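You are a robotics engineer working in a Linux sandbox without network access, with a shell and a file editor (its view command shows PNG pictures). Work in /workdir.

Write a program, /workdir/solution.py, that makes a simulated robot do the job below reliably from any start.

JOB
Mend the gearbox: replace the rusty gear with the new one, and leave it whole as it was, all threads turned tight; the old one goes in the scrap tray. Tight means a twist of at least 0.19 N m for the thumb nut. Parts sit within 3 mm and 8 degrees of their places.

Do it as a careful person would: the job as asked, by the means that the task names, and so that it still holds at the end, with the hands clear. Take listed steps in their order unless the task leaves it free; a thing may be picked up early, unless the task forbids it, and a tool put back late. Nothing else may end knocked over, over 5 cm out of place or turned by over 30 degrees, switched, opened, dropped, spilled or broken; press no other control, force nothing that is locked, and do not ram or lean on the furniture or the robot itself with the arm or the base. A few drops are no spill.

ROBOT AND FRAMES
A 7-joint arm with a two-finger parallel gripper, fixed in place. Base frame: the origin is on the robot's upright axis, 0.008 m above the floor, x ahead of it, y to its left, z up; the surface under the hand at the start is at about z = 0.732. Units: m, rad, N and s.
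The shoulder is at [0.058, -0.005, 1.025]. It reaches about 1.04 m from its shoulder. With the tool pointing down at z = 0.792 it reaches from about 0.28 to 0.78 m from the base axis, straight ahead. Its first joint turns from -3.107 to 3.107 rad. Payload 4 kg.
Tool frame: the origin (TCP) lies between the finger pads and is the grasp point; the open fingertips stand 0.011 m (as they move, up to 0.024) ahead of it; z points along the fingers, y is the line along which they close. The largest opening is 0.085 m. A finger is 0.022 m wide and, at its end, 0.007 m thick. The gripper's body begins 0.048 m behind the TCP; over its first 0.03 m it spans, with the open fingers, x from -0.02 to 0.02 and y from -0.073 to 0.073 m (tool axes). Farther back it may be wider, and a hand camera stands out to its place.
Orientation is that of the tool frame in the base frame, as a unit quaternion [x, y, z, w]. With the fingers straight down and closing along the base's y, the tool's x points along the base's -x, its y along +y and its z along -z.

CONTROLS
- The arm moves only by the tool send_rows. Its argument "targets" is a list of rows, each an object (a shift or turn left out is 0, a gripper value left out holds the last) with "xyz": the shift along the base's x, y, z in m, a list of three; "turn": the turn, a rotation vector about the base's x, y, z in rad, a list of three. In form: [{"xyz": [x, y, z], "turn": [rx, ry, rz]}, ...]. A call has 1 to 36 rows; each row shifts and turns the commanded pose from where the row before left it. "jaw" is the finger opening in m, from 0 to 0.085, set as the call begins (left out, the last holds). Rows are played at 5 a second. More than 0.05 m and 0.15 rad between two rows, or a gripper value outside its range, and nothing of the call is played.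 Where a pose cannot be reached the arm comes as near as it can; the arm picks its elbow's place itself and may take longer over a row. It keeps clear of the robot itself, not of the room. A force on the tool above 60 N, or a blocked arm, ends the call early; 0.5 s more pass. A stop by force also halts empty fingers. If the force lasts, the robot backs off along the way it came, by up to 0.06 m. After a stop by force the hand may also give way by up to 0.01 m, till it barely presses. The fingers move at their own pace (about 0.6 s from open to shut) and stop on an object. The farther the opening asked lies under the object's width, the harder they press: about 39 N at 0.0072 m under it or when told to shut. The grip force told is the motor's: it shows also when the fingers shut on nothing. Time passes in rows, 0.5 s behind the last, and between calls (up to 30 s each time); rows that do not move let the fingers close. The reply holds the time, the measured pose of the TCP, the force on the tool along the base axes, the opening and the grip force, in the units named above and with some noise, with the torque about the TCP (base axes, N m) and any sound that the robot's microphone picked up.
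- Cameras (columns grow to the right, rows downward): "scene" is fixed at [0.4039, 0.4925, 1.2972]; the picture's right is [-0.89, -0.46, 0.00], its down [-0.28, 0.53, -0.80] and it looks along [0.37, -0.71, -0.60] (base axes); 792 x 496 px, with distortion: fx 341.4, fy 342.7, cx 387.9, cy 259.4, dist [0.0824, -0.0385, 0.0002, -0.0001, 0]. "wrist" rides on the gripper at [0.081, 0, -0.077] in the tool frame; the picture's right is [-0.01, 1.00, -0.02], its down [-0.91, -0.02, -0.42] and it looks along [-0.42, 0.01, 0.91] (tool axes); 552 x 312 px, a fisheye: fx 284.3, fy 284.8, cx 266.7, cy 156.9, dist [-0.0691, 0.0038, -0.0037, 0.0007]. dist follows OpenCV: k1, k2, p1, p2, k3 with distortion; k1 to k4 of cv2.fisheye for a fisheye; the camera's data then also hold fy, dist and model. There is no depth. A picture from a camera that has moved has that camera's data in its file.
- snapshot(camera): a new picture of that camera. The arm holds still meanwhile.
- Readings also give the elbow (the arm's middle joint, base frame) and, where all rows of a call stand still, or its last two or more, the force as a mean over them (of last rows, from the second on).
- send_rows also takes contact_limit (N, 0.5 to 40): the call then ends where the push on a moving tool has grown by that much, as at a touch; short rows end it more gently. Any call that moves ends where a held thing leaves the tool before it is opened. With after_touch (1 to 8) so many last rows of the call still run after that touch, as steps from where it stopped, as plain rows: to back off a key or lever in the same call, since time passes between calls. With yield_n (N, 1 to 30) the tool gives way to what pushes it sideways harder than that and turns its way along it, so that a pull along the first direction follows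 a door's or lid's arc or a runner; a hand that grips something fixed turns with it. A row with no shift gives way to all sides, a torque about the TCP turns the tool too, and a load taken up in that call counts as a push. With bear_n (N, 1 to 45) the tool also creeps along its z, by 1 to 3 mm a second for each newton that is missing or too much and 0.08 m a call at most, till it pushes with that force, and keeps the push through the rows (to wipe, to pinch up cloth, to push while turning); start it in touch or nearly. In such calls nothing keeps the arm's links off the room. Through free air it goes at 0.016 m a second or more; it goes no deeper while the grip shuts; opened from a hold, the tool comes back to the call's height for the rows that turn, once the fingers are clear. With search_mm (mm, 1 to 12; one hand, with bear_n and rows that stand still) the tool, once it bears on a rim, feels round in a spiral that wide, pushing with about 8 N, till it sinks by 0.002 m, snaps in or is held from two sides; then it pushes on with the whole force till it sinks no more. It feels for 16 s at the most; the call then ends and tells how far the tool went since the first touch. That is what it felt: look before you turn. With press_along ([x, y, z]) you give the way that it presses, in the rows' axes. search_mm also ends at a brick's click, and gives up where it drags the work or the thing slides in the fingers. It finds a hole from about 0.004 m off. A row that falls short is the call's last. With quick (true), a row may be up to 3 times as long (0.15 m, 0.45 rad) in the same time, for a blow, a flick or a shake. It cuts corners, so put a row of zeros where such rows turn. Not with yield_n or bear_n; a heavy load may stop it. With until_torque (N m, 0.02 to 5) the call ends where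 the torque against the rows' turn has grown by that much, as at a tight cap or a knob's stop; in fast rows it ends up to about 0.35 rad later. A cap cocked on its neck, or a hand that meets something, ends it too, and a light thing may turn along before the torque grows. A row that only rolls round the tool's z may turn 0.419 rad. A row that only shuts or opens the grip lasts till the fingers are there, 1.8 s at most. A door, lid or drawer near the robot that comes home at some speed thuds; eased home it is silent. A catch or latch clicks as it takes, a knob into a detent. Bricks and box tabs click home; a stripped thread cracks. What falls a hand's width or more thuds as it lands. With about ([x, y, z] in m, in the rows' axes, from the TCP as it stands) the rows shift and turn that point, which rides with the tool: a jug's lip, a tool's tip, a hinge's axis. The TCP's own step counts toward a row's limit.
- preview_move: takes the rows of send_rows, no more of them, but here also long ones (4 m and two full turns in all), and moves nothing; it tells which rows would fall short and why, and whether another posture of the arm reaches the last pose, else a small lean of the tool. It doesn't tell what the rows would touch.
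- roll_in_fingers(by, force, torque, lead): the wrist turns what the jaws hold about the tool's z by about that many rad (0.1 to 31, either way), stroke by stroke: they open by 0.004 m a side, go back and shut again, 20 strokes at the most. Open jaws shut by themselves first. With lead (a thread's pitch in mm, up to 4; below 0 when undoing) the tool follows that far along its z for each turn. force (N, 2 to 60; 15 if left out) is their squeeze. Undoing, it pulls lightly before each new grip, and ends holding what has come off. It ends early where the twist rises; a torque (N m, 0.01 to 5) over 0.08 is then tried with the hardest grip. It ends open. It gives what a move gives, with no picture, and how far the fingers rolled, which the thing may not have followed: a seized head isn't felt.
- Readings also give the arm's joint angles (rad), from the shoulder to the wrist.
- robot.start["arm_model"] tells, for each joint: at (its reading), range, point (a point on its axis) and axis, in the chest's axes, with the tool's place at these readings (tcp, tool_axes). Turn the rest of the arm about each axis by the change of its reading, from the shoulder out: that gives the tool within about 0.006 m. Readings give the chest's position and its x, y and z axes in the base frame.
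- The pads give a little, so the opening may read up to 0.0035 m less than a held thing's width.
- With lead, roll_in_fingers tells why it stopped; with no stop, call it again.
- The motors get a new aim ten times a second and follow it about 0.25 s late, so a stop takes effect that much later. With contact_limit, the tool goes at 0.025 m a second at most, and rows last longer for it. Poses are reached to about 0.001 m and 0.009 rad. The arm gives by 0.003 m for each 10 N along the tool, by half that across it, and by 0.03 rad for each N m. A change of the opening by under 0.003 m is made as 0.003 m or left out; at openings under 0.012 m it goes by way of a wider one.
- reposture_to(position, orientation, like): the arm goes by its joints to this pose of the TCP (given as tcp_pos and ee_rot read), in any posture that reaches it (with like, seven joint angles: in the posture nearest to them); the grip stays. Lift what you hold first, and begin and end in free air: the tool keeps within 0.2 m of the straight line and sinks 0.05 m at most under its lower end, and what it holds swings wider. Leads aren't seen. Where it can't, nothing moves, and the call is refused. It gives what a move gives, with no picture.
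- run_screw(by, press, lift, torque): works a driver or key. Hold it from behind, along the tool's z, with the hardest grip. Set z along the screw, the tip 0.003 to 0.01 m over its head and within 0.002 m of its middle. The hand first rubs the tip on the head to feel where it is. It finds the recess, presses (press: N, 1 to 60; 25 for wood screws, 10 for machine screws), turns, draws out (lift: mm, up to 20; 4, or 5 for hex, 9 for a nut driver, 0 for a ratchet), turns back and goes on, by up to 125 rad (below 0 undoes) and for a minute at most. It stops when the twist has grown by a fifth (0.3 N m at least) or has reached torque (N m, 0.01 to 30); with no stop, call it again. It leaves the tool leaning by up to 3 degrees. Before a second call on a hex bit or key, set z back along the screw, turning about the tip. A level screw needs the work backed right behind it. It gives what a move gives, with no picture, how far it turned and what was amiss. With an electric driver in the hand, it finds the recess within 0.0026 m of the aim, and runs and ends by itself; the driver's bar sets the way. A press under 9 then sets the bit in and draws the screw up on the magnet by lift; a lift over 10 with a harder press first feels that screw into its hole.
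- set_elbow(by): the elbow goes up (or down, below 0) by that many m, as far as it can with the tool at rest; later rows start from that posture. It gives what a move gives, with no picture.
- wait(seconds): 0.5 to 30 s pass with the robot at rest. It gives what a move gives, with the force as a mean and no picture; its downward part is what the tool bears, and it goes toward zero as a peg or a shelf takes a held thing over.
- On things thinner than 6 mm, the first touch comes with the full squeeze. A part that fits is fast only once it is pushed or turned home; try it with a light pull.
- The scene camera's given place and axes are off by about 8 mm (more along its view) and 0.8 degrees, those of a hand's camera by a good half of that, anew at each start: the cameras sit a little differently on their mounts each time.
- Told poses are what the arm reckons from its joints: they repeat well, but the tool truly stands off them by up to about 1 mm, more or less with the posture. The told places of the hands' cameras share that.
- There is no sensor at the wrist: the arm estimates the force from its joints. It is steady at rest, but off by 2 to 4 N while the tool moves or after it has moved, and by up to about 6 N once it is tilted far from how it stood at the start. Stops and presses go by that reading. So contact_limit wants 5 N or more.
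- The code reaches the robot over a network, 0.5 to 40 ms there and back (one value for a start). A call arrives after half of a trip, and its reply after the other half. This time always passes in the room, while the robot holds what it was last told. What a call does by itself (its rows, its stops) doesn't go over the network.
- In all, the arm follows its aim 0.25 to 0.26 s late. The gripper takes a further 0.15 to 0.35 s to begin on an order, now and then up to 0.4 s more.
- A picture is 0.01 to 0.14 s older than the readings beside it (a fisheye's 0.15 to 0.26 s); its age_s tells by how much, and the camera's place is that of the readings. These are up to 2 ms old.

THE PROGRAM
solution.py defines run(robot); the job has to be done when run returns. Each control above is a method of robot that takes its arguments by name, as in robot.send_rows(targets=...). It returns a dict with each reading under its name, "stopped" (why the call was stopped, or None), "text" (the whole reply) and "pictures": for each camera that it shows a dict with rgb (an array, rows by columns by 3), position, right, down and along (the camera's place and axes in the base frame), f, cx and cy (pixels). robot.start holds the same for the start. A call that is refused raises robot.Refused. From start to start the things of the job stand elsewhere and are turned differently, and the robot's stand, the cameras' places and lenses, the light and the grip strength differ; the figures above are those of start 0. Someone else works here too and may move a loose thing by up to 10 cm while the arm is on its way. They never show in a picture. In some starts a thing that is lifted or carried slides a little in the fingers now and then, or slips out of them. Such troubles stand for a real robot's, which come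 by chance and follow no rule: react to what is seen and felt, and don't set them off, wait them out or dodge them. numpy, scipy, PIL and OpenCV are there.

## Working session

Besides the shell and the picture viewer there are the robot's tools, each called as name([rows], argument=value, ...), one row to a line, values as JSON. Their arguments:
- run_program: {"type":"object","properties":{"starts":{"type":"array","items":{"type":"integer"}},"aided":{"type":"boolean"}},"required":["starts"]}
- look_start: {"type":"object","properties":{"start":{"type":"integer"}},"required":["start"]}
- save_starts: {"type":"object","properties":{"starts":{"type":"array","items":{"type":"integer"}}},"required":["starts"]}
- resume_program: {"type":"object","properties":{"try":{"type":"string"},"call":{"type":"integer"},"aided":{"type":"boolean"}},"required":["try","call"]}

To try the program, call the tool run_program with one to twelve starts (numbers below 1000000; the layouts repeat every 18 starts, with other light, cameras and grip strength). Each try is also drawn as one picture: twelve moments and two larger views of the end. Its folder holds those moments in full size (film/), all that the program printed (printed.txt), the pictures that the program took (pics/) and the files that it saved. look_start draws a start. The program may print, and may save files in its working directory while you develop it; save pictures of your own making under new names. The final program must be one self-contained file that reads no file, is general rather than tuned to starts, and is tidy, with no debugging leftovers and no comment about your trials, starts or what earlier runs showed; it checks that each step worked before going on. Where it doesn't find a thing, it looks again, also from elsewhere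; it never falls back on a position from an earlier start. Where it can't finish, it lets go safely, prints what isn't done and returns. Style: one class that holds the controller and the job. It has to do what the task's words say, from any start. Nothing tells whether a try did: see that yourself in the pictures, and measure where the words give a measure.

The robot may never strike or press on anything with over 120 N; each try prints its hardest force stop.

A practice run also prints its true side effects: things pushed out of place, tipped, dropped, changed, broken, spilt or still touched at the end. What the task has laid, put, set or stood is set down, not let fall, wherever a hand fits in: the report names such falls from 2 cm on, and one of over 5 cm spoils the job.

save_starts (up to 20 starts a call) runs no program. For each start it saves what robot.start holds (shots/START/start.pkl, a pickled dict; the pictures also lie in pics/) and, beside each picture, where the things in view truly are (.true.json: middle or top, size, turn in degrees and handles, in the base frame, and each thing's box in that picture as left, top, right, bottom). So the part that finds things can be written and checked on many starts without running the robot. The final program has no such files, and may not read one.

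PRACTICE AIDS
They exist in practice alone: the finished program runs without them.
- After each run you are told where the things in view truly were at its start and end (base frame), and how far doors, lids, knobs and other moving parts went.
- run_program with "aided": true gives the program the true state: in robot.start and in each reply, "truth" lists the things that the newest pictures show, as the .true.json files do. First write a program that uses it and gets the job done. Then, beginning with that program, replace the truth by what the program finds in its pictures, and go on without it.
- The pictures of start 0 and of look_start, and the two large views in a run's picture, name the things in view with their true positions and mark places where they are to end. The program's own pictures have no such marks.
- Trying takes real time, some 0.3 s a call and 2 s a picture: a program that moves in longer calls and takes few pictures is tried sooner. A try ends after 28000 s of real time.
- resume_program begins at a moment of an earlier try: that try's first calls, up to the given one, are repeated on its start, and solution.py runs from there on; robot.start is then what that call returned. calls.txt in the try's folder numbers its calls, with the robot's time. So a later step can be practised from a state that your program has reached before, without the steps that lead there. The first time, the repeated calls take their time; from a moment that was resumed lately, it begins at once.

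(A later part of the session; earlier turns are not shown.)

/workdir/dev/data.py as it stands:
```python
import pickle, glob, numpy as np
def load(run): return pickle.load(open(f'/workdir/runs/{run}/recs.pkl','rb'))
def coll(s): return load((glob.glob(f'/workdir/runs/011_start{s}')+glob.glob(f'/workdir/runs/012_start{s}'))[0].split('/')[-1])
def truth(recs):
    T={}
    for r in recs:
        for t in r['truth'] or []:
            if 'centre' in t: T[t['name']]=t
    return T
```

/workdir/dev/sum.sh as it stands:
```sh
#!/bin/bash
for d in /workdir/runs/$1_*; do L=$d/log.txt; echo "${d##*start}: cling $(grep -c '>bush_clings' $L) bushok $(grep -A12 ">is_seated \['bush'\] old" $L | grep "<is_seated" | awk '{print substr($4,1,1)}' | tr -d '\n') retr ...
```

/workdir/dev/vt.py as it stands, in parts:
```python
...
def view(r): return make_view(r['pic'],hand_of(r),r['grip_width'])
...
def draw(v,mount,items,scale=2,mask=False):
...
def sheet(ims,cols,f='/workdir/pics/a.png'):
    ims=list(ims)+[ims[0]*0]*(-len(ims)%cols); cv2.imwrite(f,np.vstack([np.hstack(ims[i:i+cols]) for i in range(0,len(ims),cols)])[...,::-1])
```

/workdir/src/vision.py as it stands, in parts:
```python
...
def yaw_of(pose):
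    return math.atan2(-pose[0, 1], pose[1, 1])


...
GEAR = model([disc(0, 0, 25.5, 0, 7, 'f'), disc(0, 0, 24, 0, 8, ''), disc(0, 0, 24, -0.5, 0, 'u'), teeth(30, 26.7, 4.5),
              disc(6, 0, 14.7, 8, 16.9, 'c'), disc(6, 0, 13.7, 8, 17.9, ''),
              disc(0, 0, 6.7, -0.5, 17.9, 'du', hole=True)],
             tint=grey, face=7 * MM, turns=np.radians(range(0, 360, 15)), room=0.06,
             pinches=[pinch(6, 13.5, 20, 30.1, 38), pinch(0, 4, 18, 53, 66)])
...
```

run_program(starts=[65,66,67,68,69,70,71,72,73,74,75,76], aided=true)

```text
start 65: the program ran to its end; ended at 675 s after 225 calls; force stops 0; side effects: none; picture: runs/036_start65/film.png
truly, at the start (base frame, m): gear case middle [0.679, 0.107, 0.769], turned -104.0 degrees; gear middle [0.739, 0.332, 0.757], turned 54.0 degrees; drive pinion middle [0.693, 0.162, 0.778], turned -104.0 degrees; drive slider middle [0.664, 0.044, 0.766], turned -104.0 degrees; slider wiper middle [0.663, 0.042, 0.773], turned -104.0 degrees; gear case cover middle [0.68, 0.112, 0.79], turned -104.0 degrees; thumb nut middle [0.64, 0.158, 0.792], turned -104.0 degrees; thumb nut middle [0.718, 0.057, 0.792], turned -104.0 degrees; scrap tray top [0.68, -0.14, 0.743], turned -86.0 degrees; scrap tray middle [0.68, -0.14, 0.751], turned -86.0 degrees; green work t-shirt middle [0.778, -0.348, 0.798], its own corners (two of the hem, then the upper outer ends) [[0.817, -0.266, 0.745], [0.797, -0.305, 0.745], [0.737, -0.271, 0.762], [0.755, -0.266, 0.745]], the middle of its top edge [0.768, -0.366, 0.84], 10% lying open; small laundry basket middle [0.773, -0.354, 0.784], turned -94.0 degrees
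truly, at the end (base frame, m): 
the old gear slipped out of the fingers
stopped: the new gear is not to be seen. Not done: have the new gear on; have the rod on; have the cover on; have the first nut on; have the second nut on
sim 675.0 real 1250 calls 225

start 66: the program ran to its end; ended at 975 s after 357 calls; force stops 0; side effects: none; picture: runs/036_start66/film.png
truly, at the start (base frame, m): gear case middle [0.669, 0.258, 0.763], turned -144.0 degrees; gear middle [0.703, 0.494, 0.75], turned -126.0 degrees; drive pinion middle [0.715, 0.292, 0.772], turned -144.0 degrees; drive slider middle [0.616, 0.22, 0.759], turned -144.0 degrees; slider wiper middle [0.614, 0.219, 0.766], turned -144.0 degrees; gear case cover middle [0.673, 0.261, 0.784], turned -144.0 degrees; thumb nut middle [0.672, 0.322, 0.786], turned -144.0 degrees; thumb nut middle [0.666, 0.194, 0.786], turned -144.0 degrees; scrap tray top [0.762, -0.015, 0.736], turned -41.0 degrees
truly, at the end (base frame, m): gear case middle [0.669, 0.259, 0.763], turned -144.0 degrees; drive pinion middle [0.715, 0.292, 0.772], turned -144.0 degrees; drive slider middle [0.617, 0.221, 0.759], turned -144.0 degrees; slider wiper middle [0.615, 0.219, 0.766], turned -144.0 degrees; gear case cover middle [0.673, 0.263, 0.784], turned -144.0 degrees; thumb nut middle [0.672, 0.323, 0.786], turned 41.0 degrees; thumb nut middle [0.666, 0.195, 0.786], turned 42.0 degrees; rusty gear middle [0.762, -0.014, 0.745], turned -175.0 degrees; scrap tray top [0.762, -0.015, 0.736], turned -41.0 degrees; scrap tray middle [0.762, -0.015, 0.745], turned -41.0 degrees; gearbox leaflet middle [0.954, 0.291, 0.865], turned -78.0 degrees; gear board middle [0.655, 0.515, 0.741], turned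 -101.0 degrees
The gearbox is mended.
sim 974.8 real 2059 calls 357

start 67: the program ran to its end; ended at 1167 s after 434 calls; force stops 0; side effects: none; picture: runs/036_start67/film.png
truly, at the start (base frame, m): gear case middle [0.575, 0.135, 0.776], turned -132.0 degrees; gear middle [0.73, 0.437, 0.763], turned 157.0 degrees; drive pinion middle [0.613, 0.177, 0.785], turned -132.0 degrees; drive slider middle [0.532, 0.086, 0.772], turned -132.0 degrees; slider wiper middle [0.531, 0.085, 0.78], turned -132.0 degrees; gear case cover middle [0.579, 0.139, 0.797], turned -132.0 degrees; thumb nut middle [0.565, 0.198, 0.799], turned -132.0 degrees; thumb nut middle [0.586, 0.072, 0.799], turned -132.0 degrees; scrap tray top [0.707, -0.13, 0.749], turned -103.0 degrees; scrap tray middle [0.707, -0.13, 0.758], turned -103.0 degrees; gearbox leaflet middle [0.958, 0.076, 0.878], turned -110.0 degrees
truly, at the end (base frame, m): gear case middle [0.575, 0.135, 0.776], turned -132.0 degrees; drive pinion middle [0.613, 0.177, 0.785], turned -132.0 degrees; drive slider middle [0.532, 0.086, 0.772], turned -131.0 degrees; slider wiper middle [0.531, 0.085, 0.78], turned -132.0 degrees; gear case cover middle [0.58, 0.139, 0.797], turned -132.0 degrees; thumb nut middle [0.565, 0.198, 0.799], turned 71.0 degrees; thumb nut middle [0.586, 0.072, 0.799], turned 37.0 degrees; rusty gear middle [0.708, -0.13, 0.758], turned -166.0 degrees; scrap tray top [0.707, -0.13, 0.749], turned -103.0 degrees; scrap tray middle [0.707, -0.13, 0.758], turned -103.0 degrees; gearbox leaflet middle [0.958, 0.076, 0.878], turned -110.0 degrees; gear board middle [0.726, 0.42, 0.754], turned -103.0 degrees
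the second nut slipped out of the fingers
the rod slipped out of the fingers
The gearbox is mended.
sim 1166.8 real 2178 calls 434

start 68: the program ran to its end; ended at 1107 s after 402 calls; force stops 0; side effects: none; picture: runs/036_start68/film.png
truly, at the start (base frame, m): gear case middle [0.54, 0.076, 0.771], turned -155.0 degrees; gear middle [0.696, 0.326, 0.759], turned 111.0 degrees; drive pinion middle [0.592, 0.1, 0.78], turned -155.0 degrees; drive slider middle [0.481, 0.048, 0.768], turned -155.0 degrees; slider wiper middle [0.479, 0.048, 0.775], turned -155.0 degrees; gear case cover middle [0.545, 0.078, 0.792], turned -155.0 degrees; thumb nut middle [0.556, 0.138, 0.794], turned -155.0 degrees; thumb nut middle [0.525, 0.014, 0.794], turned -155.0 degrees; scrap tray top [0.689, -0.134, 0.745], turned -93.0 degrees; gear board middle [0.618, 0.388, 0.749], turned -91.0 degrees
truly, at the end (base frame, m): gear case middle [0.541, 0.075, 0.771], turned -155.0 degrees; drive pinion middle [0.592, 0.099, 0.78], turned -154.0 degrees; drive slider middle [0.482, 0.048, 0.768], turned -156.0 degrees; slider wiper middle [0.48, 0.047, 0.775], turned -156.0 degrees; gear case cover middle [0.545, 0.077, 0.792], turned -155.0 degrees; thumb nut middle [0.556, 0.138, 0.794], turned 42.0 degrees; thumb nut middle [0.526, 0.013, 0.794], turned 162.0 degrees; rusty gear middle [0.687, -0.133, 0.754], turned 175.0 degrees; scrap tray top [0.689, -0.134, 0.745], turned -93.0 degrees; scrap tray middle [0.689, -0.134, 0.753], turned -93.0 degrees; gearbox leaflet middle [0.879, 0.127, 0.874], turned -83.0 degrees; gear board middle [0.618, 0.388, 0.749], turned -91.0 degrees
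the second nut slipped out of the fingers
the rod slipped out of the fingers
the first nut slipped out of the fingers
The gearbox is mended.
sim 1106.6 real 2240 calls 402

start 69: the program ran to its end; ended at 1019 s after 375 calls; force stops 0; side effects: none; picture: runs/036_start69/film.png
truly, at the start (base frame, m): gear case middle [0.626, 0.031, 0.766], turned -107.0 degrees; gear middle [0.812, 0.276, 0.754], turned 117.0 degrees; drive pinion middle [0.643, 0.085, 0.775], turned -107.0 degrees; drive slider middle [0.608, -0.032, 0.763], turned -107.0 degrees; gear case cover middle [0.628, 0.035, 0.787], turned -107.0 degrees; thumb nut middle [0.59, 0.083, 0.789], turned -107.0 degrees; thumb nut middle [0.663, -0.022, 0.789], turned -107.0 degrees; scrap tray top [0.731, -0.246, 0.74], turned -95.0 degrees; gear board middle [0.786, 0.289, 0.744], turned -112.0 degrees
truly, at the end (base frame, m): gear case middle [0.626, 0.031, 0.766], turned -107.0 degrees; drive pinion middle [0.642, 0.085, 0.775], turned -107.0 degrees; drive slider middle [0.608, -0.031, 0.763], turned -107.0 degrees; slider wiper middle [0.607, -0.033, 0.77], turned -107.0 degrees; gear case cover middle [0.627, 0.035, 0.787], turned -107.0 degrees; thumb nut middle [0.59, 0.083, 0.789], turned 14.0 degrees; thumb nut middle [0.662, -0.022, 0.789], turned 81.0 degrees; rusty gear middle [0.727, -0.246, 0.749], turned -131.0 degrees; scrap tray top [0.731, -0.246, 0.74], turned -95.0 degrees; scrap tray middle [0.731, -0.246, 0.748], turned -95.0 degrees; gear board middle [0.786, 0.289, 0.744], turned -112.0 degrees; gearbox leaflet middle [1.023, 0.087, 0.868], turned -90.0 degrees
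the first nut slipped out of the fingers
The gearbox is mended.
sim 1018.6 real 1985 calls 375

start 70: the program ran to its end; ended at 1186 s after 415 calls; force stops 0; side effects: none; picture: runs/036_start70/film.png
truly, at the start (base frame, m): gear case middle [0.686, 0.184, 0.767], turned -100.0 degrees; gear middle [0.706, 0.469, 0.75], turned -147.0 degrees; drive pinion middle [0.695, 0.24, 0.776], turned -100.0 degrees; drive slider middle [0.674, 0.12, 0.763], turned -100.0 degrees; slider wiper middle [0.674, 0.118, 0.77], turned -100.0 degrees; gear case cover middle [0.686, 0.189, 0.788], turned -100.0 degrees; thumb nut middle [0.643, 0.232, 0.79], turned -100.0 degrees; thumb nut middle [0.728, 0.136, 0.79], turned -100.0 degrees; scrap tray top [0.668, -0.094, 0.74], turned -57.0 degrees; scrap tray middle [0.668, -0.094, 0.749], turned -57.0 degrees
truly, at the end (base frame, m): gear case middle [0.686, 0.184, 0.767], turned -100.0 degrees; thrust washer middle [0.689, 0.204, 0.754], turned -99.0 degrees; gear bush middle [0.689, 0.204, 0.765], turned -101.0 degrees; gear middle [0.416, 0.349, 0.764], turned 173.0 degrees; drive pinion middle [0.695, 0.24, 0.776], turned -100.0 degrees; drive slider middle [0.675, 0.12, 0.763], turned -100.0 degrees; connecting rod middle [0.487, 0.228, 0.74], turned -87.0 degrees; slider wiper middle [0.674, 0.118, 0.77], turned -100.0 degrees; gear case cover middle [0.507, 0.089, 0.746], turned -105.0 degrees; thumb nut middle [0.561, 0.19, 0.744], turned 117.0 degrees; thumb nut middle [0.572, 0.259, 0.744], turned 126.0 degrees; rusty gear middle [0.667, -0.094, 0.749], turned -130.0 degrees; scrap tray top [0.668, -0.094, 0.74], turned -57.0 degrees; gear board middle [0.594, 0.453, 0.745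], turned -68.0 degrees
the new gear slipped out of the fingers
the new gear slipped out of the fingers
stopped: a step failed too often. Not done: have the new gear on; have the rod on; have the cover on; have the first nut on; have the second nut on
sim 1185.8 real 1785 calls 415

start 71: the program ran to its end; ended at 1379 s after 470 calls; force stops 0; side effects: none; picture: runs/036_start71/film.png
truly, at the start (base frame, m): gear case middle [0.69, 0.044, 0.779], turned -48.0 degrees; gear middle [0.755, 0.297, 0.766], turned 152.0 degrees; drive pinion middle [0.651, 0.085, 0.788], turned -48.0 degrees; drive slider middle [0.734, -0.004, 0.775], turned -48.0 degrees; gear case cover middle [0.686, 0.047, 0.8], turned -48.0 degrees; thumb nut middle [0.626, 0.039, 0.802], turned -48.0 degrees; thumb nut middle [0.754, 0.048, 0.802], turned -48.0 degrees; scrap tray top [0.741, -0.189, 0.752], turned -115.0 degrees
truly, at the end (base frame, m): gear case middle [0.69, 0.043, 0.779], turned -47.0 degrees; drive pinion middle [0.651, 0.085, 0.788], turned -47.0 degrees; drive slider middle [0.733, -0.004, 0.775], turned -47.0 degrees; gear case cover middle [0.687, 0.047, 0.8], turned -47.0 degrees; thumb nut middle [0.626, 0.039, 0.802], turned 105.0 degrees; thumb nut middle [0.753, 0.048, 0.802], turned -174.0 degrees; rusty gear middle [0.741, -0.19, 0.761], turned -92.0 degrees; scrap tray top [0.741, -0.189, 0.752], turned -115.0 degrees; scrap tray middle [0.741, -0.189, 0.761], turned -115.0 degrees; gearbox leaflet middle [0.996, 0.171, 0.881], turned -94.0 degrees; gear board middle [0.761, 0.379, 0.757], turned -91.0 degrees
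the first nut slipped out of the fingers
the old gear slipped out of the fingers
the new gear slipped out of the fingers
the first nut slipped out of the fingers
The gearbox is mended.
sim 1378.8 real 2684 calls 470

start 72: the program ran to its end; ended at 835 s after 293 calls; force stops 0; side effects: none; picture: runs/036_start72/film.png
truly, at the start (base frame, m): gear case middle [0.559, 0.04, 0.763], turned -94.0 degrees; gear middle [0.644, 0.304, 0.75], turned 126.0 degrees; drive pinion middle [0.563, 0.097, 0.772], turned -94.0 degrees; drive slider middle [0.554, -0.025, 0.76], turned -94.0 degrees; gear case cover middle [0.559, 0.045, 0.784], turned -94.0 degrees; thumb nut middle [0.512, 0.084, 0.786], turned -94.0 degrees; thumb nut middle [0.605, -0.003, 0.786], turned -94.0 degrees; scrap tray top [0.555, -0.165, 0.736], turned -88.0 degrees; gear board middle [0.56, 0.378, 0.741], turned -88.0 degrees
truly, at the end (base frame, m): gear case middle [0.559, 0.041, 0.763], turned -95.0 degrees; drive pinion middle [0.564, 0.097, 0.772], turned -94.0 degrees; drive slider middle [0.554, -0.024, 0.76], turned -95.0 degrees; slider wiper middle [0.554, -0.026, 0.767], turned -95.0 degrees; gear case cover middle [0.56, 0.046, 0.784], turned -95.0 degrees; thumb nut middle [0.512, 0.084, 0.786], turned 11.0 degrees; thumb nut middle [0.606, -0.003, 0.786], turned 100.0 degrees; rusty gear middle [0.556, -0.166, 0.745], turned -121.0 degrees; scrap tray top [0.555, -0.165, 0.736], turned -88.0 degrees; gearbox leaflet middle [0.817, 0.033, 0.865], turned -101.0 degrees; scrap tray middle [0.555, -0.165, 0.745], turned -88.0 degrees; green work t-shirt middle [0.672, -0.378, 0.792], its own corners (two of the hem, then the upper outer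 ends) [[0.709, -0.295, 0.739], [0.69, -0.335, 0.739], [0.63, -0.302, 0.755], [0.647, -0.297, 0.739]], the middle of its top edge [0.664, -0.396, 0.834], 10% lying open; small laundry basket middle [0.668, -0.385, 0.777], turned -92.0 degrees; gear board middle [0.56, 0.378, 0.741], turned -88.0 degrees
The gearbox is mended.
sim 834.7 real 1799 calls 293

start 73: the program ran to its end; ended at 963 s after 344 calls; force stops 0; side effects: none; picture: runs/036_start73/film.png
truly, at the start (base frame, m): gear case middle [0.66, 0.058, 0.773], turned -150.0 degrees; gear middle [0.657, 0.329, 0.76], turned -141.0 degrees; drive pinion middle [0.71, 0.086, 0.782], turned -150.0 degrees; drive slider middle [0.604, 0.026, 0.769], turned -150.0 degrees; slider wiper middle [0.602, 0.025, 0.776], turned -150.0 degrees; gear case cover middle [0.664, 0.06, 0.794], turned -150.0 degrees; thumb nut middle [0.67, 0.121, 0.796], turned -150.0 degrees; thumb nut middle [0.65, -0.005, 0.796], turned -150.0 degrees; scrap tray top [0.705, -0.147, 0.746], turned -110.0 degrees
truly, at the end (base frame, m): gear case middle [0.66, 0.058, 0.773], turned -150.0 degrees; thrust washer middle [0.677, 0.067, 0.76], turned -173.0 degrees; gear bush middle [0.68, 0.066, 0.788], turned -170.0 degrees; gear middle [0.657, 0.329, 0.76], turned -141.0 degrees; drive pinion middle [0.709, 0.086, 0.782], turned -85.0 degrees; drive slider middle [0.604, 0.025, 0.769], turned -150.0 degrees; connecting rod middle [0.481, -0.009, 0.746], turned 13.0 degrees; slider wiper middle [0.602, 0.024, 0.776], turned -150.0 degrees; gear case cover middle [0.484, 0.156, 0.752], turned -136.0 degrees; thumb nut middle [0.591, 0.161, 0.75], turned 73.0 degrees; thumb nut middle [0.524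, -0.098, 0.75], turned -127.0 degrees; rusty gear middle [0.576, -0.152, 0.751], turned 165.0 degrees; scrap tray top [0.705, -0.147, 0.746], turned -110.0 degrees; scrap tray middle [0.705, -0.147, 0.755], turned -110.0 degrees; green work t-shirt middle [0.748, -0.38, 0.802], its own corners (two of the hem, then the upper outer ends) [[0.788, -0.298, 0.749], [0.768, -0.337, 0.749], [0.708, -0.302, 0.765], [0.725, -0.297, 0.748]], the middle of its top edge [0.739, -0.398, 0.843], 10% lying open; small laundry basket middle [0.744, -0.386, 0.787], turned -94.0 degrees
the second nut slipped out of the fingers
the rod slipped out of the fingers
stopped: the bush sticks in the rusty gear. Not done: put the rusty gear in the scrap tray; check the washer and the bush; have the washer on; have the bush on; have the new gear on; have the rod on; have the cover on; have the first nut on; have the second nut on
sim 963.3 real 1832 calls 344

start 74: the program ran to its end; ended at 1499 s after 519 calls; force stops 0; side effects: none; picture: runs/036_start74/film.png
truly, at the start (base frame, m): gear case middle [0.694, 0.112, 0.762], turned -61.0 degrees; gear middle [0.738, 0.36, 0.75], turned 97.0 degrees; drive pinion middle [0.667, 0.162, 0.771], turned -61.0 degrees; drive slider middle [0.726, 0.055, 0.759], turned -61.0 degrees; gear case cover middle [0.692, 0.116, 0.783], turned -61.0 degrees; thumb nut middle [0.631, 0.123, 0.785], turned -61.0 degrees; thumb nut middle [0.757, 0.101, 0.785], turned -61.0 degrees; scrap tray top [0.847, -0.072, 0.736], turned -121.0 degrees
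truly, at the end (base frame, m): gear case middle [0.695, 0.112, 0.762], turned -61.0 degrees; drive pinion middle [0.667, 0.162, 0.771], turned -64.0 degrees; drive slider middle [0.725, 0.056, 0.759], turned -61.0 degrees; slider wiper middle [0.727, 0.053, 0.766], turned -61.0 degrees; gear case cover middle [0.693, 0.117, 0.783], turned -61.0 degrees; thumb nut middle [0.631, 0.123, 0.785], turned -161.0 degrees; thumb nut middle [0.758, 0.101, 0.785], turned 123.0 degrees; rusty gear middle [0.833, -0.069, 0.745], turned -76.0 degrees; scrap tray top [0.847, -0.072, 0.736], turned -121.0 degrees; scrap tray middle [0.847, -0.072, 0.744], turned -121.0 degrees; gearbox leaflet middle [0.974, 0.269, 0.865], turned -75.0 degrees; gear board middle [0.703, 0.44, 0.74], turned -89.0 degrees
the first nut slipped out of the fingers
the new gear slipped out of the fingers
the first nut slipped out of the fingers
the second nut slipped out of the fingers
The gearbox is mended.
sim 1499.2 real 2969 calls 519

start 75: the program ran to its end; ended at 1072 s after 366 calls; force stops 0; side effects: none; picture: runs/036_start75/film.png
truly, at the start (base frame, m): gear case middle [0.706, 0.119, 0.768], turned -54.0 degrees; gear middle [0.665, 0.309, 0.756], turned 149.0 degrees; drive pinion middle [0.673, 0.165, 0.777], turned -54.0 degrees; drive slider middle [0.744, 0.066, 0.765], turned -54.0 degrees; gear case cover middle [0.703, 0.123, 0.789], turned -54.0 degrees; thumb nut middle [0.642, 0.123, 0.791], turned -54.0 degrees; thumb nut middle [0.77, 0.116, 0.791], turned -54.0 degrees; scrap tray top [0.757, -0.103, 0.742], turned -71.0 degrees; scrap tray middle [0.757, -0.103, 0.75], turned -71.0 degrees
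truly, at the end (base frame, m): gear case middle [0.706, 0.119, 0.768], turned -54.0 degrees; drive pinion middle [0.673, 0.165, 0.777], turned -54.0 degrees; drive slider middle [0.744, 0.066, 0.765], turned -55.0 degrees; slider wiper middle [0.745, 0.065, 0.772], turned -55.0 degrees; gear case cover middle [0.703, 0.123, 0.789], turned -54.0 degrees; thumb nut middle [0.642, 0.122, 0.791], turned 131.0 degrees; thumb nut middle [0.77, 0.116, 0.791], turned 128.0 degrees; rusty gear middle [0.756, -0.102, 0.751], turned -71.0 degrees; scrap tray top [0.757, -0.103, 0.742], turned -71.0 degrees; scrap tray middle [0.757, -0.103, 0.75], turned -71.0 degrees; gearbox leaflet middle [0.93, 0.162, 0.87], turned -88.0 degrees; gear board middle [0.655, 0.419, 0.746], turned -80.0 degrees
the cover slipped out of the fingers
the second nut slipped out of the fingers
The gearbox is mended.
sim 1071.5 real 2163 calls 366

start 76: the program ran to its end; ended at 1069 s after 394 calls; force stops 0; side effects: none; picture: runs/036_start76/film.png
truly, at the start (base frame, m): gear case middle [0.471, 0.311, 0.772], turned -70.0 degrees; gear middle [0.52, 0.527, 0.759], turned 170.0 degrees; drive pinion middle [0.452, 0.365, 0.781], turned -70.0 degrees; gear case cover middle [0.469, 0.316, 0.793], turned -70.0 degrees; thumb nut middle [0.41, 0.332, 0.795], turned -70.0 degrees; thumb nut middle [0.532, 0.291, 0.795], turned -70.0 degrees; scrap tray top [0.636, 0.024, 0.745], turned -90.0 degrees
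truly, at the end (base frame, m): 
truly, parts that move: brown shipping carton back wall turns from 90 (shut) to 0 (open) degrees: 178 at the start, 178 to 178 on the way, 178 at the end
the new gear slipped out of the fingers
the new gear slipped out of the fingers
stopped: a step failed too often. Not done: have the new gear on; have the rod on; have the cover on; have the first nut on; have the second nut on
sim 1068.7 real 1643 calls 394
```

```bash
cd /workdir; dev/sum.sh 036; for s in 65 70 76; do echo "== $s"; grep 'DROP\|HUNT\|PLAN\|<pick False\|in hand.*' runs/036_start$s/log.txt | awk '/new gear/{on=1} on' | cut -c1-150 | head -42; done
```

```text
65: cling 5 bushok T retry 2 hunt 8 notsq 0 search 0 mesh 0 liftF 0 seatF 0 tight 
66: cling 5 bushok T retry 2 hunt 0 notsq 2 search 2 mesh 0 liftF 1 seatF 0 tight T T 
67: cling 1 bushok T retry 6 hunt 6 notsq 2 search 1 mesh 0 liftF 1 seatF 0 tight T T 
68: cling 4 bushok T retry 5 hunt 5 notsq 1 search 0 mesh 0 liftF 0 seatF 0 tight T T 
69: cling 1 bushok T retry 3 hunt 3 notsq 1 search 0 mesh 0 liftF 1 seatF 0 tight T T 
70: cling 2 bushok T retry 9 hunt 15 notsq 10 search 0 mesh 0 liftF 0 seatF 0 tight 
71: cling 3 bushok T retry 8 hunt 9 notsq 4 search 1 mesh 0 liftF 1 seatF 0 tight T T 
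72: cling 2 bushok T retry 0 hunt 0 notsq 0 search 0 mesh 0 liftF 0 seatF 0 tight T T 
73: cling 32 bushok  retry 8 hunt 8 notsq 0 search 0 mesh 0 liftF 1 seatF 0 tight 
74: cling 6 bushok T retry 7 hunt 17 notsq 1 search 2 mesh 1 liftF 0 seatF 0 tight T T 
75: cling 3 bushok T retry 3 hunt 5 notsq 0 search 1 mesh 0 liftF 1 seatF 0 tight T T 
76: cling 5 bushok T retry 9 hunt 12 notsq 8 search 0 mesh 0 liftF 1 seatF 0 tight 
== 65
[175 504]    PLAN new gear 38 roll -2.67 tilt 0.18 pinch [-0.0, 0.0, -21.0]
[177 512]    PLAN new gear 38 roll -2.66 tilt 0.18 pinch [0.0, 0.0, -21.0]
[182 530]    <pick False
[193 557]    HUNT new gear 0.0 [739.2, 331.7, 760.9] tilt 180 [([0.739, 0.332, 0.757], 0)]
[199 578]    HUNT new gear 0.27 [569.0, 291.6, 741.5] tilt 0 [([0.739, 0.332, 0.757], 0)]
[205 601]    HUNT new gear 0.14 [576.5, 284.9, 756.4] tilt 180 [([0.739, 0.332, 0.757], 0)]
[211 623]    HUNT new gear 0.29 [585.1, 270.3, 762.9] tilt 149 [([0.739, 0.332, 0.757], 0)]
[217 644]    HUNT new gear 0.3 [573.6, 192.7, 742.3] tilt 0 [([0.739, 0.332, 0.757], 0)]
[223 666]    HUNT new gear 0.18 [565.0, 236.0, 758.9] tilt 146 [([0.739, 0.332, 0.757], 0)]
== 70
[141 412]    PLAN new gear 38 roll -0.06 tilt 0.3 pinch [6.0, 0.0, -22.0]
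[143 419]    PLAN new gear 38 roll -0.06 tilt 0.3 pinch [6.0, -0.0, -22.0]
[150 437] DROP ('new gear', 'put_on')
[163 464]    HUNT new gear 0.86 [611.1, 310.0, 747.8] tilt 180 [([0.612, 0.311, 0.745], 180)]
[169 486]    HUNT new gear 0.77 [610.9, 310.2, 747.7] tilt 180 [([0.612, 0.311, 0.745], 180)]
[169 486]    PLAN new gear 66 roll -2.27 tilt 0.42 pinch [-0.0, 0.0, -18.0]
[179 523]    in hand [7.1, 0.2, 16.9, -48.5, -148.9, 10.3]
[196 564]    HUNT new gear 0.72 [445.4, 383.4, 747.9] tilt 180 [([0.446, 0.383, 0.745], 180)]
[196 564]    PLAN new gear 66 roll 1.23 tilt 0.42 pinch [0.0, 0.0, -18.0]
[204 590]    in hand [8.8, 0.1, 22.5, 0.0, -156.0, 0.1]
[221 629]    HUNT new gear 0.74 [426.5, 390.0, 748.6] tilt 180 [([0.426, 0.392, 0.745], 180)]
[227 651]    HUNT new gear 0.7 [426.5, 390.4, 747.2] tilt 180 [([0.426, 0.392, 0.745], 180)]
[227 651]    PLAN new gear 66 roll -2.22 tilt 0.42 pinch [0.0, -0.0, -18.0]
[237 685]    in hand [8.3, 0.1, 21.8, 0.5, -156.1, -0.1]
[254 727]    HUNT new gear 0.75 [423.6, 402.8, 748.0] tilt 180 [([0.423, 0.404, 0.745], 180)]
[260 748]    HUNT new gear 0.71 [422.2, 402.3, 748.4] tilt 180 [([0.423, 0.404, 0.745], 180)]
[260 748]    PLAN new gear 66 roll -2.53 tilt 0.42 pinch [0.0, -0.0, -18.0]
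[281 818]    HUNT new gear 0.78 [436.9, 393.7, 748.7] tilt 180 [([0.422, 0.404, 0.774], 180)]
[287 839]    HUNT new gear 0.7 [439.6, 393.3, 747.6] tilt 180 [([0.422, 0.404, 0.774], 180)]
[287 839]    PLAN new gear 66 roll -1.07 tilt 0.42 pinch [-0.0, 0.0, -18.0]
[295 869]    in hand [10.2, 0.4, 21.3, -1.5, -155.9, 0.3]
[312 911]    HUNT new gear 0.69 [429.1, 374.0, 748.0] tilt 180 [([0.426, 0.347, 0.764], 94)]
[312 911]    PLAN new gear 66 roll 1.38 tilt 0.42 pinch [-0.0, 0.0, -18.0]
[320 935]    in hand [9.5, 0.4, 22.6, -1.0, -155.8, 0.2]
[337 974]    HUNT new gear 0.73 [428.4, 388.8, 747.9] tilt 180 [([0.43, 0.389, 0.745], 180)]
[337 974]    PLAN new gear 66 roll 1.89 tilt 0.42 pinch [0.0, 0.0, -18.0]
[345 999]    in hand [9.0, 0.3, 21.8, 1.1, -156.0, -0.1]
[362 1036]    HUNT new gear 0.73 [420.2, 399.9, 747.2] tilt 180 [([0.421, 0.399, 0.745], 180)]
[368 1058]    HUNT new gear 0.7 [419.2, 398.8, 747.6] tilt 180 [([0.421, 0.399, 0.745], 180)]
[368 1058]    PLAN new gear 66 roll 2.09 tilt 0.42 pinch [0.0, 0.0, -18.0]
[376 1083]    in hand [7.5, 0.2, 23.0, 0.8, -155.6, -0.1]
[393 1120]    HUNT new gear 0.74 [437.5, 397.1, 748.0] tilt 180 [([0.437, 0.396, 0.745], 180)]
[399 1142]    HUNT new gear 0.73 [437.5, 397.3, 747.9] tilt 180 [([0.437, 0.396, 0.745], 180)]
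[399 1142]    PLAN new gear 66 roll 0.64 tilt 0.42 pinch [-0.0, -0.0, -18.0]
[407 1167]    in hand [7.5, 0.1, 23.1, -0.6, -151.3, 0.5]
== 76
[149 403]    PLAN new gear 38 roll -1.25 tilt 0.0 pinch [0.0, 0.0, -20.0]
[151 410]    PLAN new gear 38 roll -1.25 tilt 0.0 pinch [0.0, 0.0, -20.0]
[158 430] DROP ('new gear', 'put_on')
[171 457]    HUNT new gear 0.75 [527.6, 491.3, 762.3] tilt 180 [([0.527, 0.49, 0.759], 180)]
[177 480]    HUNT new gear 0.82 [528.2, 491.4, 762.2] tilt 180 [([0.527, 0.49, 0.759], 180)]
[177 480]    PLAN new gear 66 roll 1.5 tilt 0.42 pinch [-0.0, -0.0, -18.0]
[185 505]    in hand [9.3, 0.4, 22.5, -94.3, -128.4, 20.1]
[202 542]    HUNT new gear 0.84 [259.4, 558.8, 754.0] tilt 180 [([0.258, 0.559, 0.75], 180)]
[202 542]    PLAN new gear 66 roll -1.11 tilt 0.42 pinch [-0.0, 0.0, -18.0]
[204 557]    <pick False
[215 581]    HUNT new gear 0.84 [307.7, 601.1, 753.5] tilt 180 [([0.307, 0.603, 0.75], 180)]
[221 602]    HUNT new gear 0.8 [308.2, 600.9, 753.4] tilt 180 [([0.307, 0.603, 0.75], 180)]
[221 602]    PLAN new gear 66 roll -2.32 tilt 0.42 pinch [0.0, 0.0, -18.0]
[231 638]    in hand [9.3, 0.3, 22.1, -0.2, -156.0, 0.1]
[248 683]    HUNT new gear 0.81 [248.3, 545.1, 753.6] tilt 180 [([0.25, 0.546, 0.75], 180)]
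[248 683]    PLAN new gear 66 roll 2.24 tilt 0.42 pinch [0.0, 0.0, -18.0]
[257 711]    in hand [7.9, 0.5, 22.6, 0.9, -156.1, 0.0]
[274 750]    HUNT new gear 0.79 [247.6, 558.9, 753.7] tilt 180 [([0.249, 0.56, 0.75], 180)]
[274 750]    PLAN new gear 66 roll 2.39 tilt 0.42 pinch [-0.0, 0.0, -18.0]
[293 799]    HUNT new gear 0.79 [265.4, 554.4, 753.7] tilt 180 [([0.25, 0.56, 0.777], 180)]
[293 799]    PLAN new gear 66 roll 0.45 tilt 0.42 pinch [-3.0, -0.0, -18.0]
[301 826]    in hand [6.3, 0.2, 21.8, 1.1, -156.3, -0.2]
[318 864]    HUNT new gear 0.83 [257.3, 565.6, 753.1] tilt 180 [([0.257, 0.565, 0.75], 180)]
[318 864]    PLAN new gear 66 roll -0.05 tilt 0.36 pinch [-3.0, -0.0, -18.0]
[326 891]    in hand [5.3, 0.6, 22.1, -0.4, -159.2, 0.0]
[343 929]    HUNT new gear 0.86 [257.0, 561.0, 753.8] tilt 180 [([0.258, 0.563, 0.75], 180)]
[343 929]    PLAN new gear 66 roll 2.77 tilt 0.42 pinch [0.0, -0.0, -18.0]
[353 959]    in hand [8.8, 0.6, 22.6, 15.0, -154.9, -3.1]
[370 997]    HUNT new gear 0.86 [247.2, 561.4, 753.5] tilt 180 [([0.248, 0.563, 0.75], 180)]
[376 1019]    HUNT new gear 0.82 [247.2, 561.7, 753.5] tilt 180 [([0.248, 0.563, 0.75], 180)]
[376 1019]    PLAN new gear 66 roll 2.79 tilt 0.42 pinch [0.0, -0.0, -18.0]
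[386 1048]    in hand [8.8, 0.3, 21.7, 15.5, -155.2, -3.3]
```

```bash
cd /workdir; grep -n 'DROP\|HUNT\|>draw_off' runs/036_start73/log.txt | cut -c1-170; awk '/>draw_off/{on=1} on' runs/036_start73/log.txt | grep ' send \|\[(\[\|<bush_cl\|in hand' | cut -c1-140 | head -34
```

```text
135:[86 291] DROP ('second nut', 'take_off')
159:[99 319]    HUNT second nut 0.77 [633.7, 11.1, 801.0] tilt 91 [([0.591, 0.161, 0.75], 0), ([0.634, 0.011, 0.801], 90)]
248:[136 400] DROP ('rod', 'take_off')
272:[149 426]    HUNT rod 0.8 [626.8, 61.1, 770.6] tilt 44 [([0.627, 0.061, 0.772], 44)]
304:[165 470]    HUNT rod 0.78 [626.8, 60.9, 770.1] tilt 44 [([0.627, 0.061, 0.772], 44)]
337:[182 520]    HUNT rod 0.79 [626.9, 60.9, 771.2] tilt 45 [([0.627, 0.061, 0.772], 44)]
369:[198 564]    HUNT rod 0.8 [627.0, 61.2, 771.2] tilt 45 [([0.627, 0.061, 0.772], 44)]
401:[214 610]    HUNT rod 0.8 [627.0, 60.9, 770.9] tilt 44 [([0.627, 0.061, 0.772], 44)]
436:[233 662]    HUNT rod 0.85 [644.9, 70.5, 772.7] tilt 32 [([0.644, 0.07, 0.773], 31)]
468:[249 708]    HUNT rod 0.83 [644.9, 70.4, 772.4] tilt 31 [([0.644, 0.07, 0.773], 31)]
525:[271 767]   >draw_off_shaft [] old gear
[272 769]    send 6 {'contact_limit': 9} p [671.2, 65.7, 804.6] aimerr [-0.7, 1.0, -0.5] f [-2.8, 3.0, -4.7] tz 0.03 w 0.0296 j3,7 -0.082 0.
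[273 769]    in hand [-1.0, 0.2, -0.2, -0.0, 0.1, -0.8]
[273 769]     [([0.677, 0.067, 0.78], 0)]
[273 769]    <bush_clings True
[274 775]    send 24 {} p [671.2, 65.7, 804.7] aimerr [-0.7, 1.0, -0.4] f [-2.9, 2.8, -4.6] tz 0.04 w 0.0296 j3,7 -0.082 0.374 
[275 775]    in hand [-1.0, 0.2, -0.2, -0.0, 0.1, -0.9]
[275 775]     [([0.677, 0.067, 0.78], 0)]
[275 775]    <bush_clings True
[276 780]    send 24 {} p [671.3, 65.5, 805.5] aimerr [-0.6, 0.8, 0.4] f [-3.7, 2.2, -3.2] tz 0.04 w 0.0296 j3,7 -0.082 0.372 
[277 780]    in hand [-1.6, -0.1, -0.3, -0.0, 0.2, -2.1]
[277 780]     [([0.677, 0.067, 0.78], 0)]
[277 780]    <bush_clings True
[278 786]    send 24 {} p [671.3, 65.5, 805.5] aimerr [-0.6, 0.8, 0.4] f [-3.8, 2.2, -3.2] tz 0.04 w 0.0296 j3,7 -0.082 0.372 
[279 786]    in hand [-1.6, -0.2, -0.4, -0.0, 0.2, -2.0]
[279 786]     [([0.677, 0.067, 0.78], 0)]
[279 786]    <bush_clings True
[280 791]    send 24 {} p [671.3, 65.5, 805.1] aimerr [-0.6, 0.8, 0.0] f [-3.0, 2.3, -3.5] tz 0.06 w 0.0296 j3,7 -0.082 0.372 
[281 791]    in hand [-1.5, -0.1, -0.4, -0.1, 0.2, -2.2]
[281 791]     [([0.677, 0.067, 0.78], 0)]
[281 791]    <bush_clings True
[282 797]    send 24 {} p [671.3, 65.5, 805.1] aimerr [-0.6, 0.8, 0.0] f [-3.0, 2.4, -3.4] tz 0.06 w 0.0296 j3,7 -0.082 0.372 
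[283 797]    in hand [-1.5, -0.1, -0.4, -0.1, 0.2, -2.0]
[283 797]     [([0.677, 0.067, 0.78], 0)]
[283 797]    <bush_clings True
[284 802]    send 24 {} p [671.4, 65.7, 805.2] aimerr [-0.5, 1.0, 0.1] f [-5.0, 1.6, -2.0] tz 0.04 w 0.0296 j3,7 -0.082 0.372 
[285 802]    in hand [-1.8, -0.2, -0.4, -0.1, 0.2, -1.9]
[285 802]     [([0.678, 0.067, 0.78], 0)]
[285 802]    <bush_clings True
[286 808]    send 24 {} p [671.6, 65.9, 805.1] aimerr [-0.3, 1.2, 0.0] f [-4.6, 1.8, -2.3] tz 0.04 w 0.0296 j3,7 -0.082 0.372 
[287 808]    in hand [-1.8, -0.1, -0.5, -0.1, 0.2, -2.7]
[287 808]     [([0.678, 0.067, 0.78], 0)]
[287 808]    <bush_clings True
[288 814]    send 24 {} p [671.5, 65.8, 805.4] aimerr [-0.4, 1.1, 0.3] f [-2.9, 2.0, -3.2] tz 0.06 w 0.0296 j3,7 -0.082 0.372 
[289 814]    in hand [-1.4, 0.0, -0.4, -0.1, 0.2, -2.4]
```

```bash
cd /workdir; awk '{c=substr($1,2)+0} c>=175&&c<=193' runs/036_start65/log.txt | cut -c1-190 | grep -v "q 0\.[0-3]"; grep "   case" runs/036_start65/log.txt
```

```text
[175 504]   snap 43
[175 504]  >is_seated ['washer'] 
[175 504]      fit OPEN 1 q 0.92 d [0.6, -0.3, -0.8, -0.0, -0.0, -0.1] at [678.7, 107.1, 737.3]
[175 504]      fit WASHER 1 q 0.92 d [0.3, 0.3, -0.0, -0.1, 0.4, -0.0] at [683.9, 126.1, 753.3]
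[175 504]    <is_seated True
[175 504]  >is_seated ['bush'] 
[175 504]      fit OPEN 1 q 0.92 d [0.6, -0.3, -0.8, -0.0, -0.0, -0.1] at [678.7, 107.1, 737.3]
[175 504]      fit BUSH 1 q 0.96 d [0.0, -0.2, 0.7, 0.2, -0.3, -0.0] at [683.4, 126.5, 757.0]
[175 504]    <is_seated True
[175 504]    <check_shaft True
[175 504] >put_on ['washer'] 
[175 504]    <put_on True
[175 504] >put_on ['bush'] 
[175 504]    <put_on True
[175 504] >put_on ['new gear'] 
[175 504]  >pick ['new gear'] 
[175 504]   >grip_on ['new gear'] 
[175 504]    PLAN new gear 38 roll -2.67 tilt 0.18 pinch [-0.0, 0.0, -21.0]
[175 504]   >locate ['new gear'] 
[176 512]    send 14 {'jaw': 0.085} p [717.4, 321.4, 890.9] aimerr [0.6, 0.1, 0.1] f [0.9, -1.0, 0.8] tz -0.28 w 0.0853 j3,7 -0.052 -0.019 
[177 512]   snap 44
[177 512]    >sight ['new gear'] 
[177 512]      fit GEAR 1 q 1.0 d [-0.5, -0.2, -1.2, 0.0, -0.0, 0.1] at [738.2, 331.3, 741.6]
[177 512]      fit GEAR 1 q 1.0 d [-0.5, -0.3, -1.2, 0.0, -0.0, 12.1] at [738.2, 331.3, 741.5]
[177 512]      fit GEAR 1 q 1.0 d [-0.6, -0.1, -1.3, 0.0, -0.0, -11.9] at [738.1, 331.3, 741.5]
[177 512]    <sight True
[177 512]   >reach_for ['new gear'] 
[177 512]    >grip_on ['new gear'] 
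[177 512]    PLAN new gear 38 roll -2.66 tilt 0.18 pinch [0.0, 0.0, -21.0]
[178 518]    send 29 {'jaw': 0.038} p [721.4, 323.9, 877.3] aimerr [-18.1, -9.2, 73.6] f [0.0, -0.5, 0.5] tz 0.0 w 0.0384 j3,7 0.07 -0.684 out of reach, approached as far as the arm can: row
[178 518]    >unfold [] 
[179 522]    send 13 {} p [542.8, 230.7, 1060.2] aimerr [0.2, -0.9, 0.2] f [0.3, 0.7, -0.9] tz -0.09 w 0.0384 j3,7 0.051 -0.677 
[180 524]    repo 0 {} p [559.7, 0.1, 1060.2] aimerr [17.0, -231.3, 0.2] f [0.2, 1.0, -0.1] tz -0.15 w 0.0384 j3,7 0.007 0.01 
[181 530]    send 25 {'jaw': 0.038} p [739.7, 333.0, 803.7] aimerr [0.2, -0.1, -0.0] f [0.8, 0.1, -0.4] tz -0.04 w 0.0384 j3,7 0.374 -2.505 
[182 530]   snap 45
[182 530]      fit GEAR 2 q 0.6 d [-0.1, 0.1, -0.7, 0.0, -0.0, -0.1] at [738.0, 331.2, 740.9]
[182 530]      fit GEAR 2 q 0.61 d [-0.1, 0.0, -0.4, 0.0, -0.0, 11.9] at [738.1, 331.3, 741.2]
[182 530]      fit GEAR 2 q 0.62 d [-0.1, 0.1, -0.8, 0.0, -0.0, -12.0] at [738.0, 331.2, 740.8]
[182 530]      fit GEAR 2 q 0.62 d [0.2, 0.3, -0.5, 1.3, -1.4, -0.2] at [738.0, 331.7, 741.1]
[182 530]      fit GEAR 2 q 0.54 d [1.2, -0.7, 1.6, -2.8, -2.9, -3.1] at [739.3, 334.5, 742.7]
[182 530]      fit GEAR 2 q 0.6 d [0.5, -2.2, -0.0, -6.6, -1.8, -0.4] at [737.4, 331.8, 740.6]
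[182 530]      fit GEAR 2 q 0.59 d [2.6, -0.4, -0.0, -0.8, -8.5, -0.4] at [737.3, 331.6, 740.5]
[182 530]      fit GEAR 2 q 0.59 d [2.5, 1.7, 0.4, 5.5, -8.3, 0.0] at [738.1, 331.3, 740.8]
[182 530]      fit GEAR 2 q 0.59 d [-0.0, 2.5, 0.9, 8.6, 0.3, 0.1] at [738.5, 331.3, 741.5]
[182 530]      fit GEAR 2 q 0.61 d [-1.8, 1.2, 0.6, 4.1, 5.8, -0.8] at [738.5, 332.0, 741.3]
[182 530]    <pick False
[182 530]    <put_on False
[183 532]    send 6 {} p [740.0, 332.9, 834.0] aimerr [0.5, -0.2, 0.3] f [0.2, -0.3, -1.0] tz -0.14 w 0.0384 j3,7 0.377 -2.522 
[183 532] >follow_case [] 
[184 538]    send 19 {'jaw': 0.085} p [680.0, 107.2, 928.0] aimerr [0.9, -0.4, -0.1] f [-0.1, 0.7, 0.3] tz -0.19 w 0.0853 j3,7 0.195 -0.92 
[185 538]   snap 46
[186 542]    send 18 {'jaw': 0.085} p [680.0, 106.8, 927.1] aimerr [0.9, -0.8, -1.0] f [0.7, 0.0, -1.0] tz -0.13 w 0.0853 j3,7 -0.22 0.906 
[187 542]   snap 47
[187 542]      fit OPEN 2 q 0.92 d [0.2, -0.2, -0.0, -0.0, 0.0, -0.1] at [678.9, 107.4, 738.1]
[187 542]      fit OPEN 2 q 0.92 d [0.2, -0.2, -0.0, -0.0, 0.0, -0.1] at [678.9, 107.4, 738.1]
[187 542]      fit OPEN 2 q 0.5 d [1.7, -0.1, -0.0, -0.0, 0.0, -0.1] at [683.6, 125.9, 738.1]
[187 542] >put_on ['new gear'] 
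[187 542]  >pick ['new gear'] 
[187 542]   >locate ['new gear'] 
[188 545]    send 10 {'jaw': 0.085} p [719.3, 323.1, 889.8] aimerr [-0.1, 1.0, -0.3] f [0.6, -1.2, 0.2] tz -0.05 w 0.0853 j3,7 -0.065 -0.009 
[189 545]   snap 48
[189 545]    >hunt ['new gear'] 
[190 550]    send 19 {} p [677.5, 302.0, 899.5] aimerr [-0.7, -0.0, 1.4] f [0.2, -0.4, 1.1] tz 0.06 w 0.0853 j3,7 0.187 -1.948 
[191 550]   snap 49
[192 557]    send 32 {} p [677.7, 302.1, 898.7] aimerr [-0.5, 0.1, 0.6] f [0.6, 0.1, 0.0] tz -0.09 w 0.0853 j3,7 -0.36 1.906 
[193 557]   snap 50
[193 557]    HUNT new gear 0.0 [739.2, 331.7, 760.9] tilt 180 [([0.739, 0.332, 0.757], 0)]
[25 59]    case [679.0, 107.5, 738.1] -104.1 mount [-1.8, -3.9, 0.4, -0.3, 0.2, 0.1] [([0.679, 0.107, 0.769], [0.739, 0.8], -104.0)]
```

```bash
cd /workdir; grep "fit GEAR" runs/036_start65/log.txt | head -4; awk '{c=substr($1,2)+0} c>=178&&c<=182' runs/036_start65/log.txt | grep "GEAR 1\|reach" | cut -c1-460; cd dev; cat > t65.py <<'EOF'
from vt import *
R=load('036_start65')
i0=[i for i,r in enumerate(R) if 'new gear' in r['at']][0]
ims=[]
for i in (i0,44,45,49):
    r=R[i]; v=view(r)
    t=[t for t in r['truth'] if t['name']=='gear'][0]; print(i,t['centre'],t['foot_top_z'],t['yaw'], r['at']['new gear'][:3,3], math.degrees(yaw_of(r['at']['new gear'])))
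    ims.append(draw(v,r['mount'],[(GEAR,R[max(i,i0+1)]['at']['new gear'])],scale=2))
sheet(ims,2)
EOF
python3 t65.py
```

```text
[29 69]      fit GEAR 1 q 1.0 d [-1.0, 0.0, -1.4, 0.0, -0.0, 8.5] at [738.3, 331.8, 742.7]
[29 69]      fit GEAR 1 q 1.0 d [-1.0, -0.2, -1.4, 0.0, -0.0, 20.4] at [738.3, 331.8, 742.7]
[29 69]      fit GEAR 1 q 1.0 d [-0.9, 0.2, -1.3, 0.0, -0.0, -3.5] at [738.3, 331.8, 742.8]
[177 512]      fit GEAR 1 q 1.0 d [-0.5, -0.2, -1.2, 0.0, -0.0, 0.1] at [738.2, 331.3, 741.6]
[178 518]    send 29 {'jaw': 0.038} p [721.4, 323.9, 877.3] aimerr [-18.1, -9.2, 73.6] f [0.0, -0.5, 0.5] tz 0.0 w 0.0384 j3,7 0.07 -0.684 out of reach, approached as far as the arm can: row 7 (row 7: joint 4 at its end (1 is at the shoulder); short by 0.002 m and 0.052 rad)
[182 530]      fit GEAR 1 q 0.18 d [-0.0, -0.3, -0.0, 0.0, -0.0, -0.4] at [738.2, 331.0, 740.8]
12 [0.739, 0.332, 0.757] [0.748, 0.766] 54.0 [0.73902587 0.33249359 0.74410187] 45.00000000000001Traceback (most recent call last):
  File "/workdir/dev/t65.py", line 7, in <module>
    t=[t for t in r['truth'] if t['name']=='gear'][0]; print(i,t['centre'],t['foot_top_z'],t['yaw'], r['at']['new gear'][:3,3], math.degrees(yaw_of(r['at']['new gear'])))
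      ~~~~~~~~~~~~~~~~~~~~~~~~~~~~~~~~~~~~~~~~~~~~^^^
IndexError: list index out of range
```

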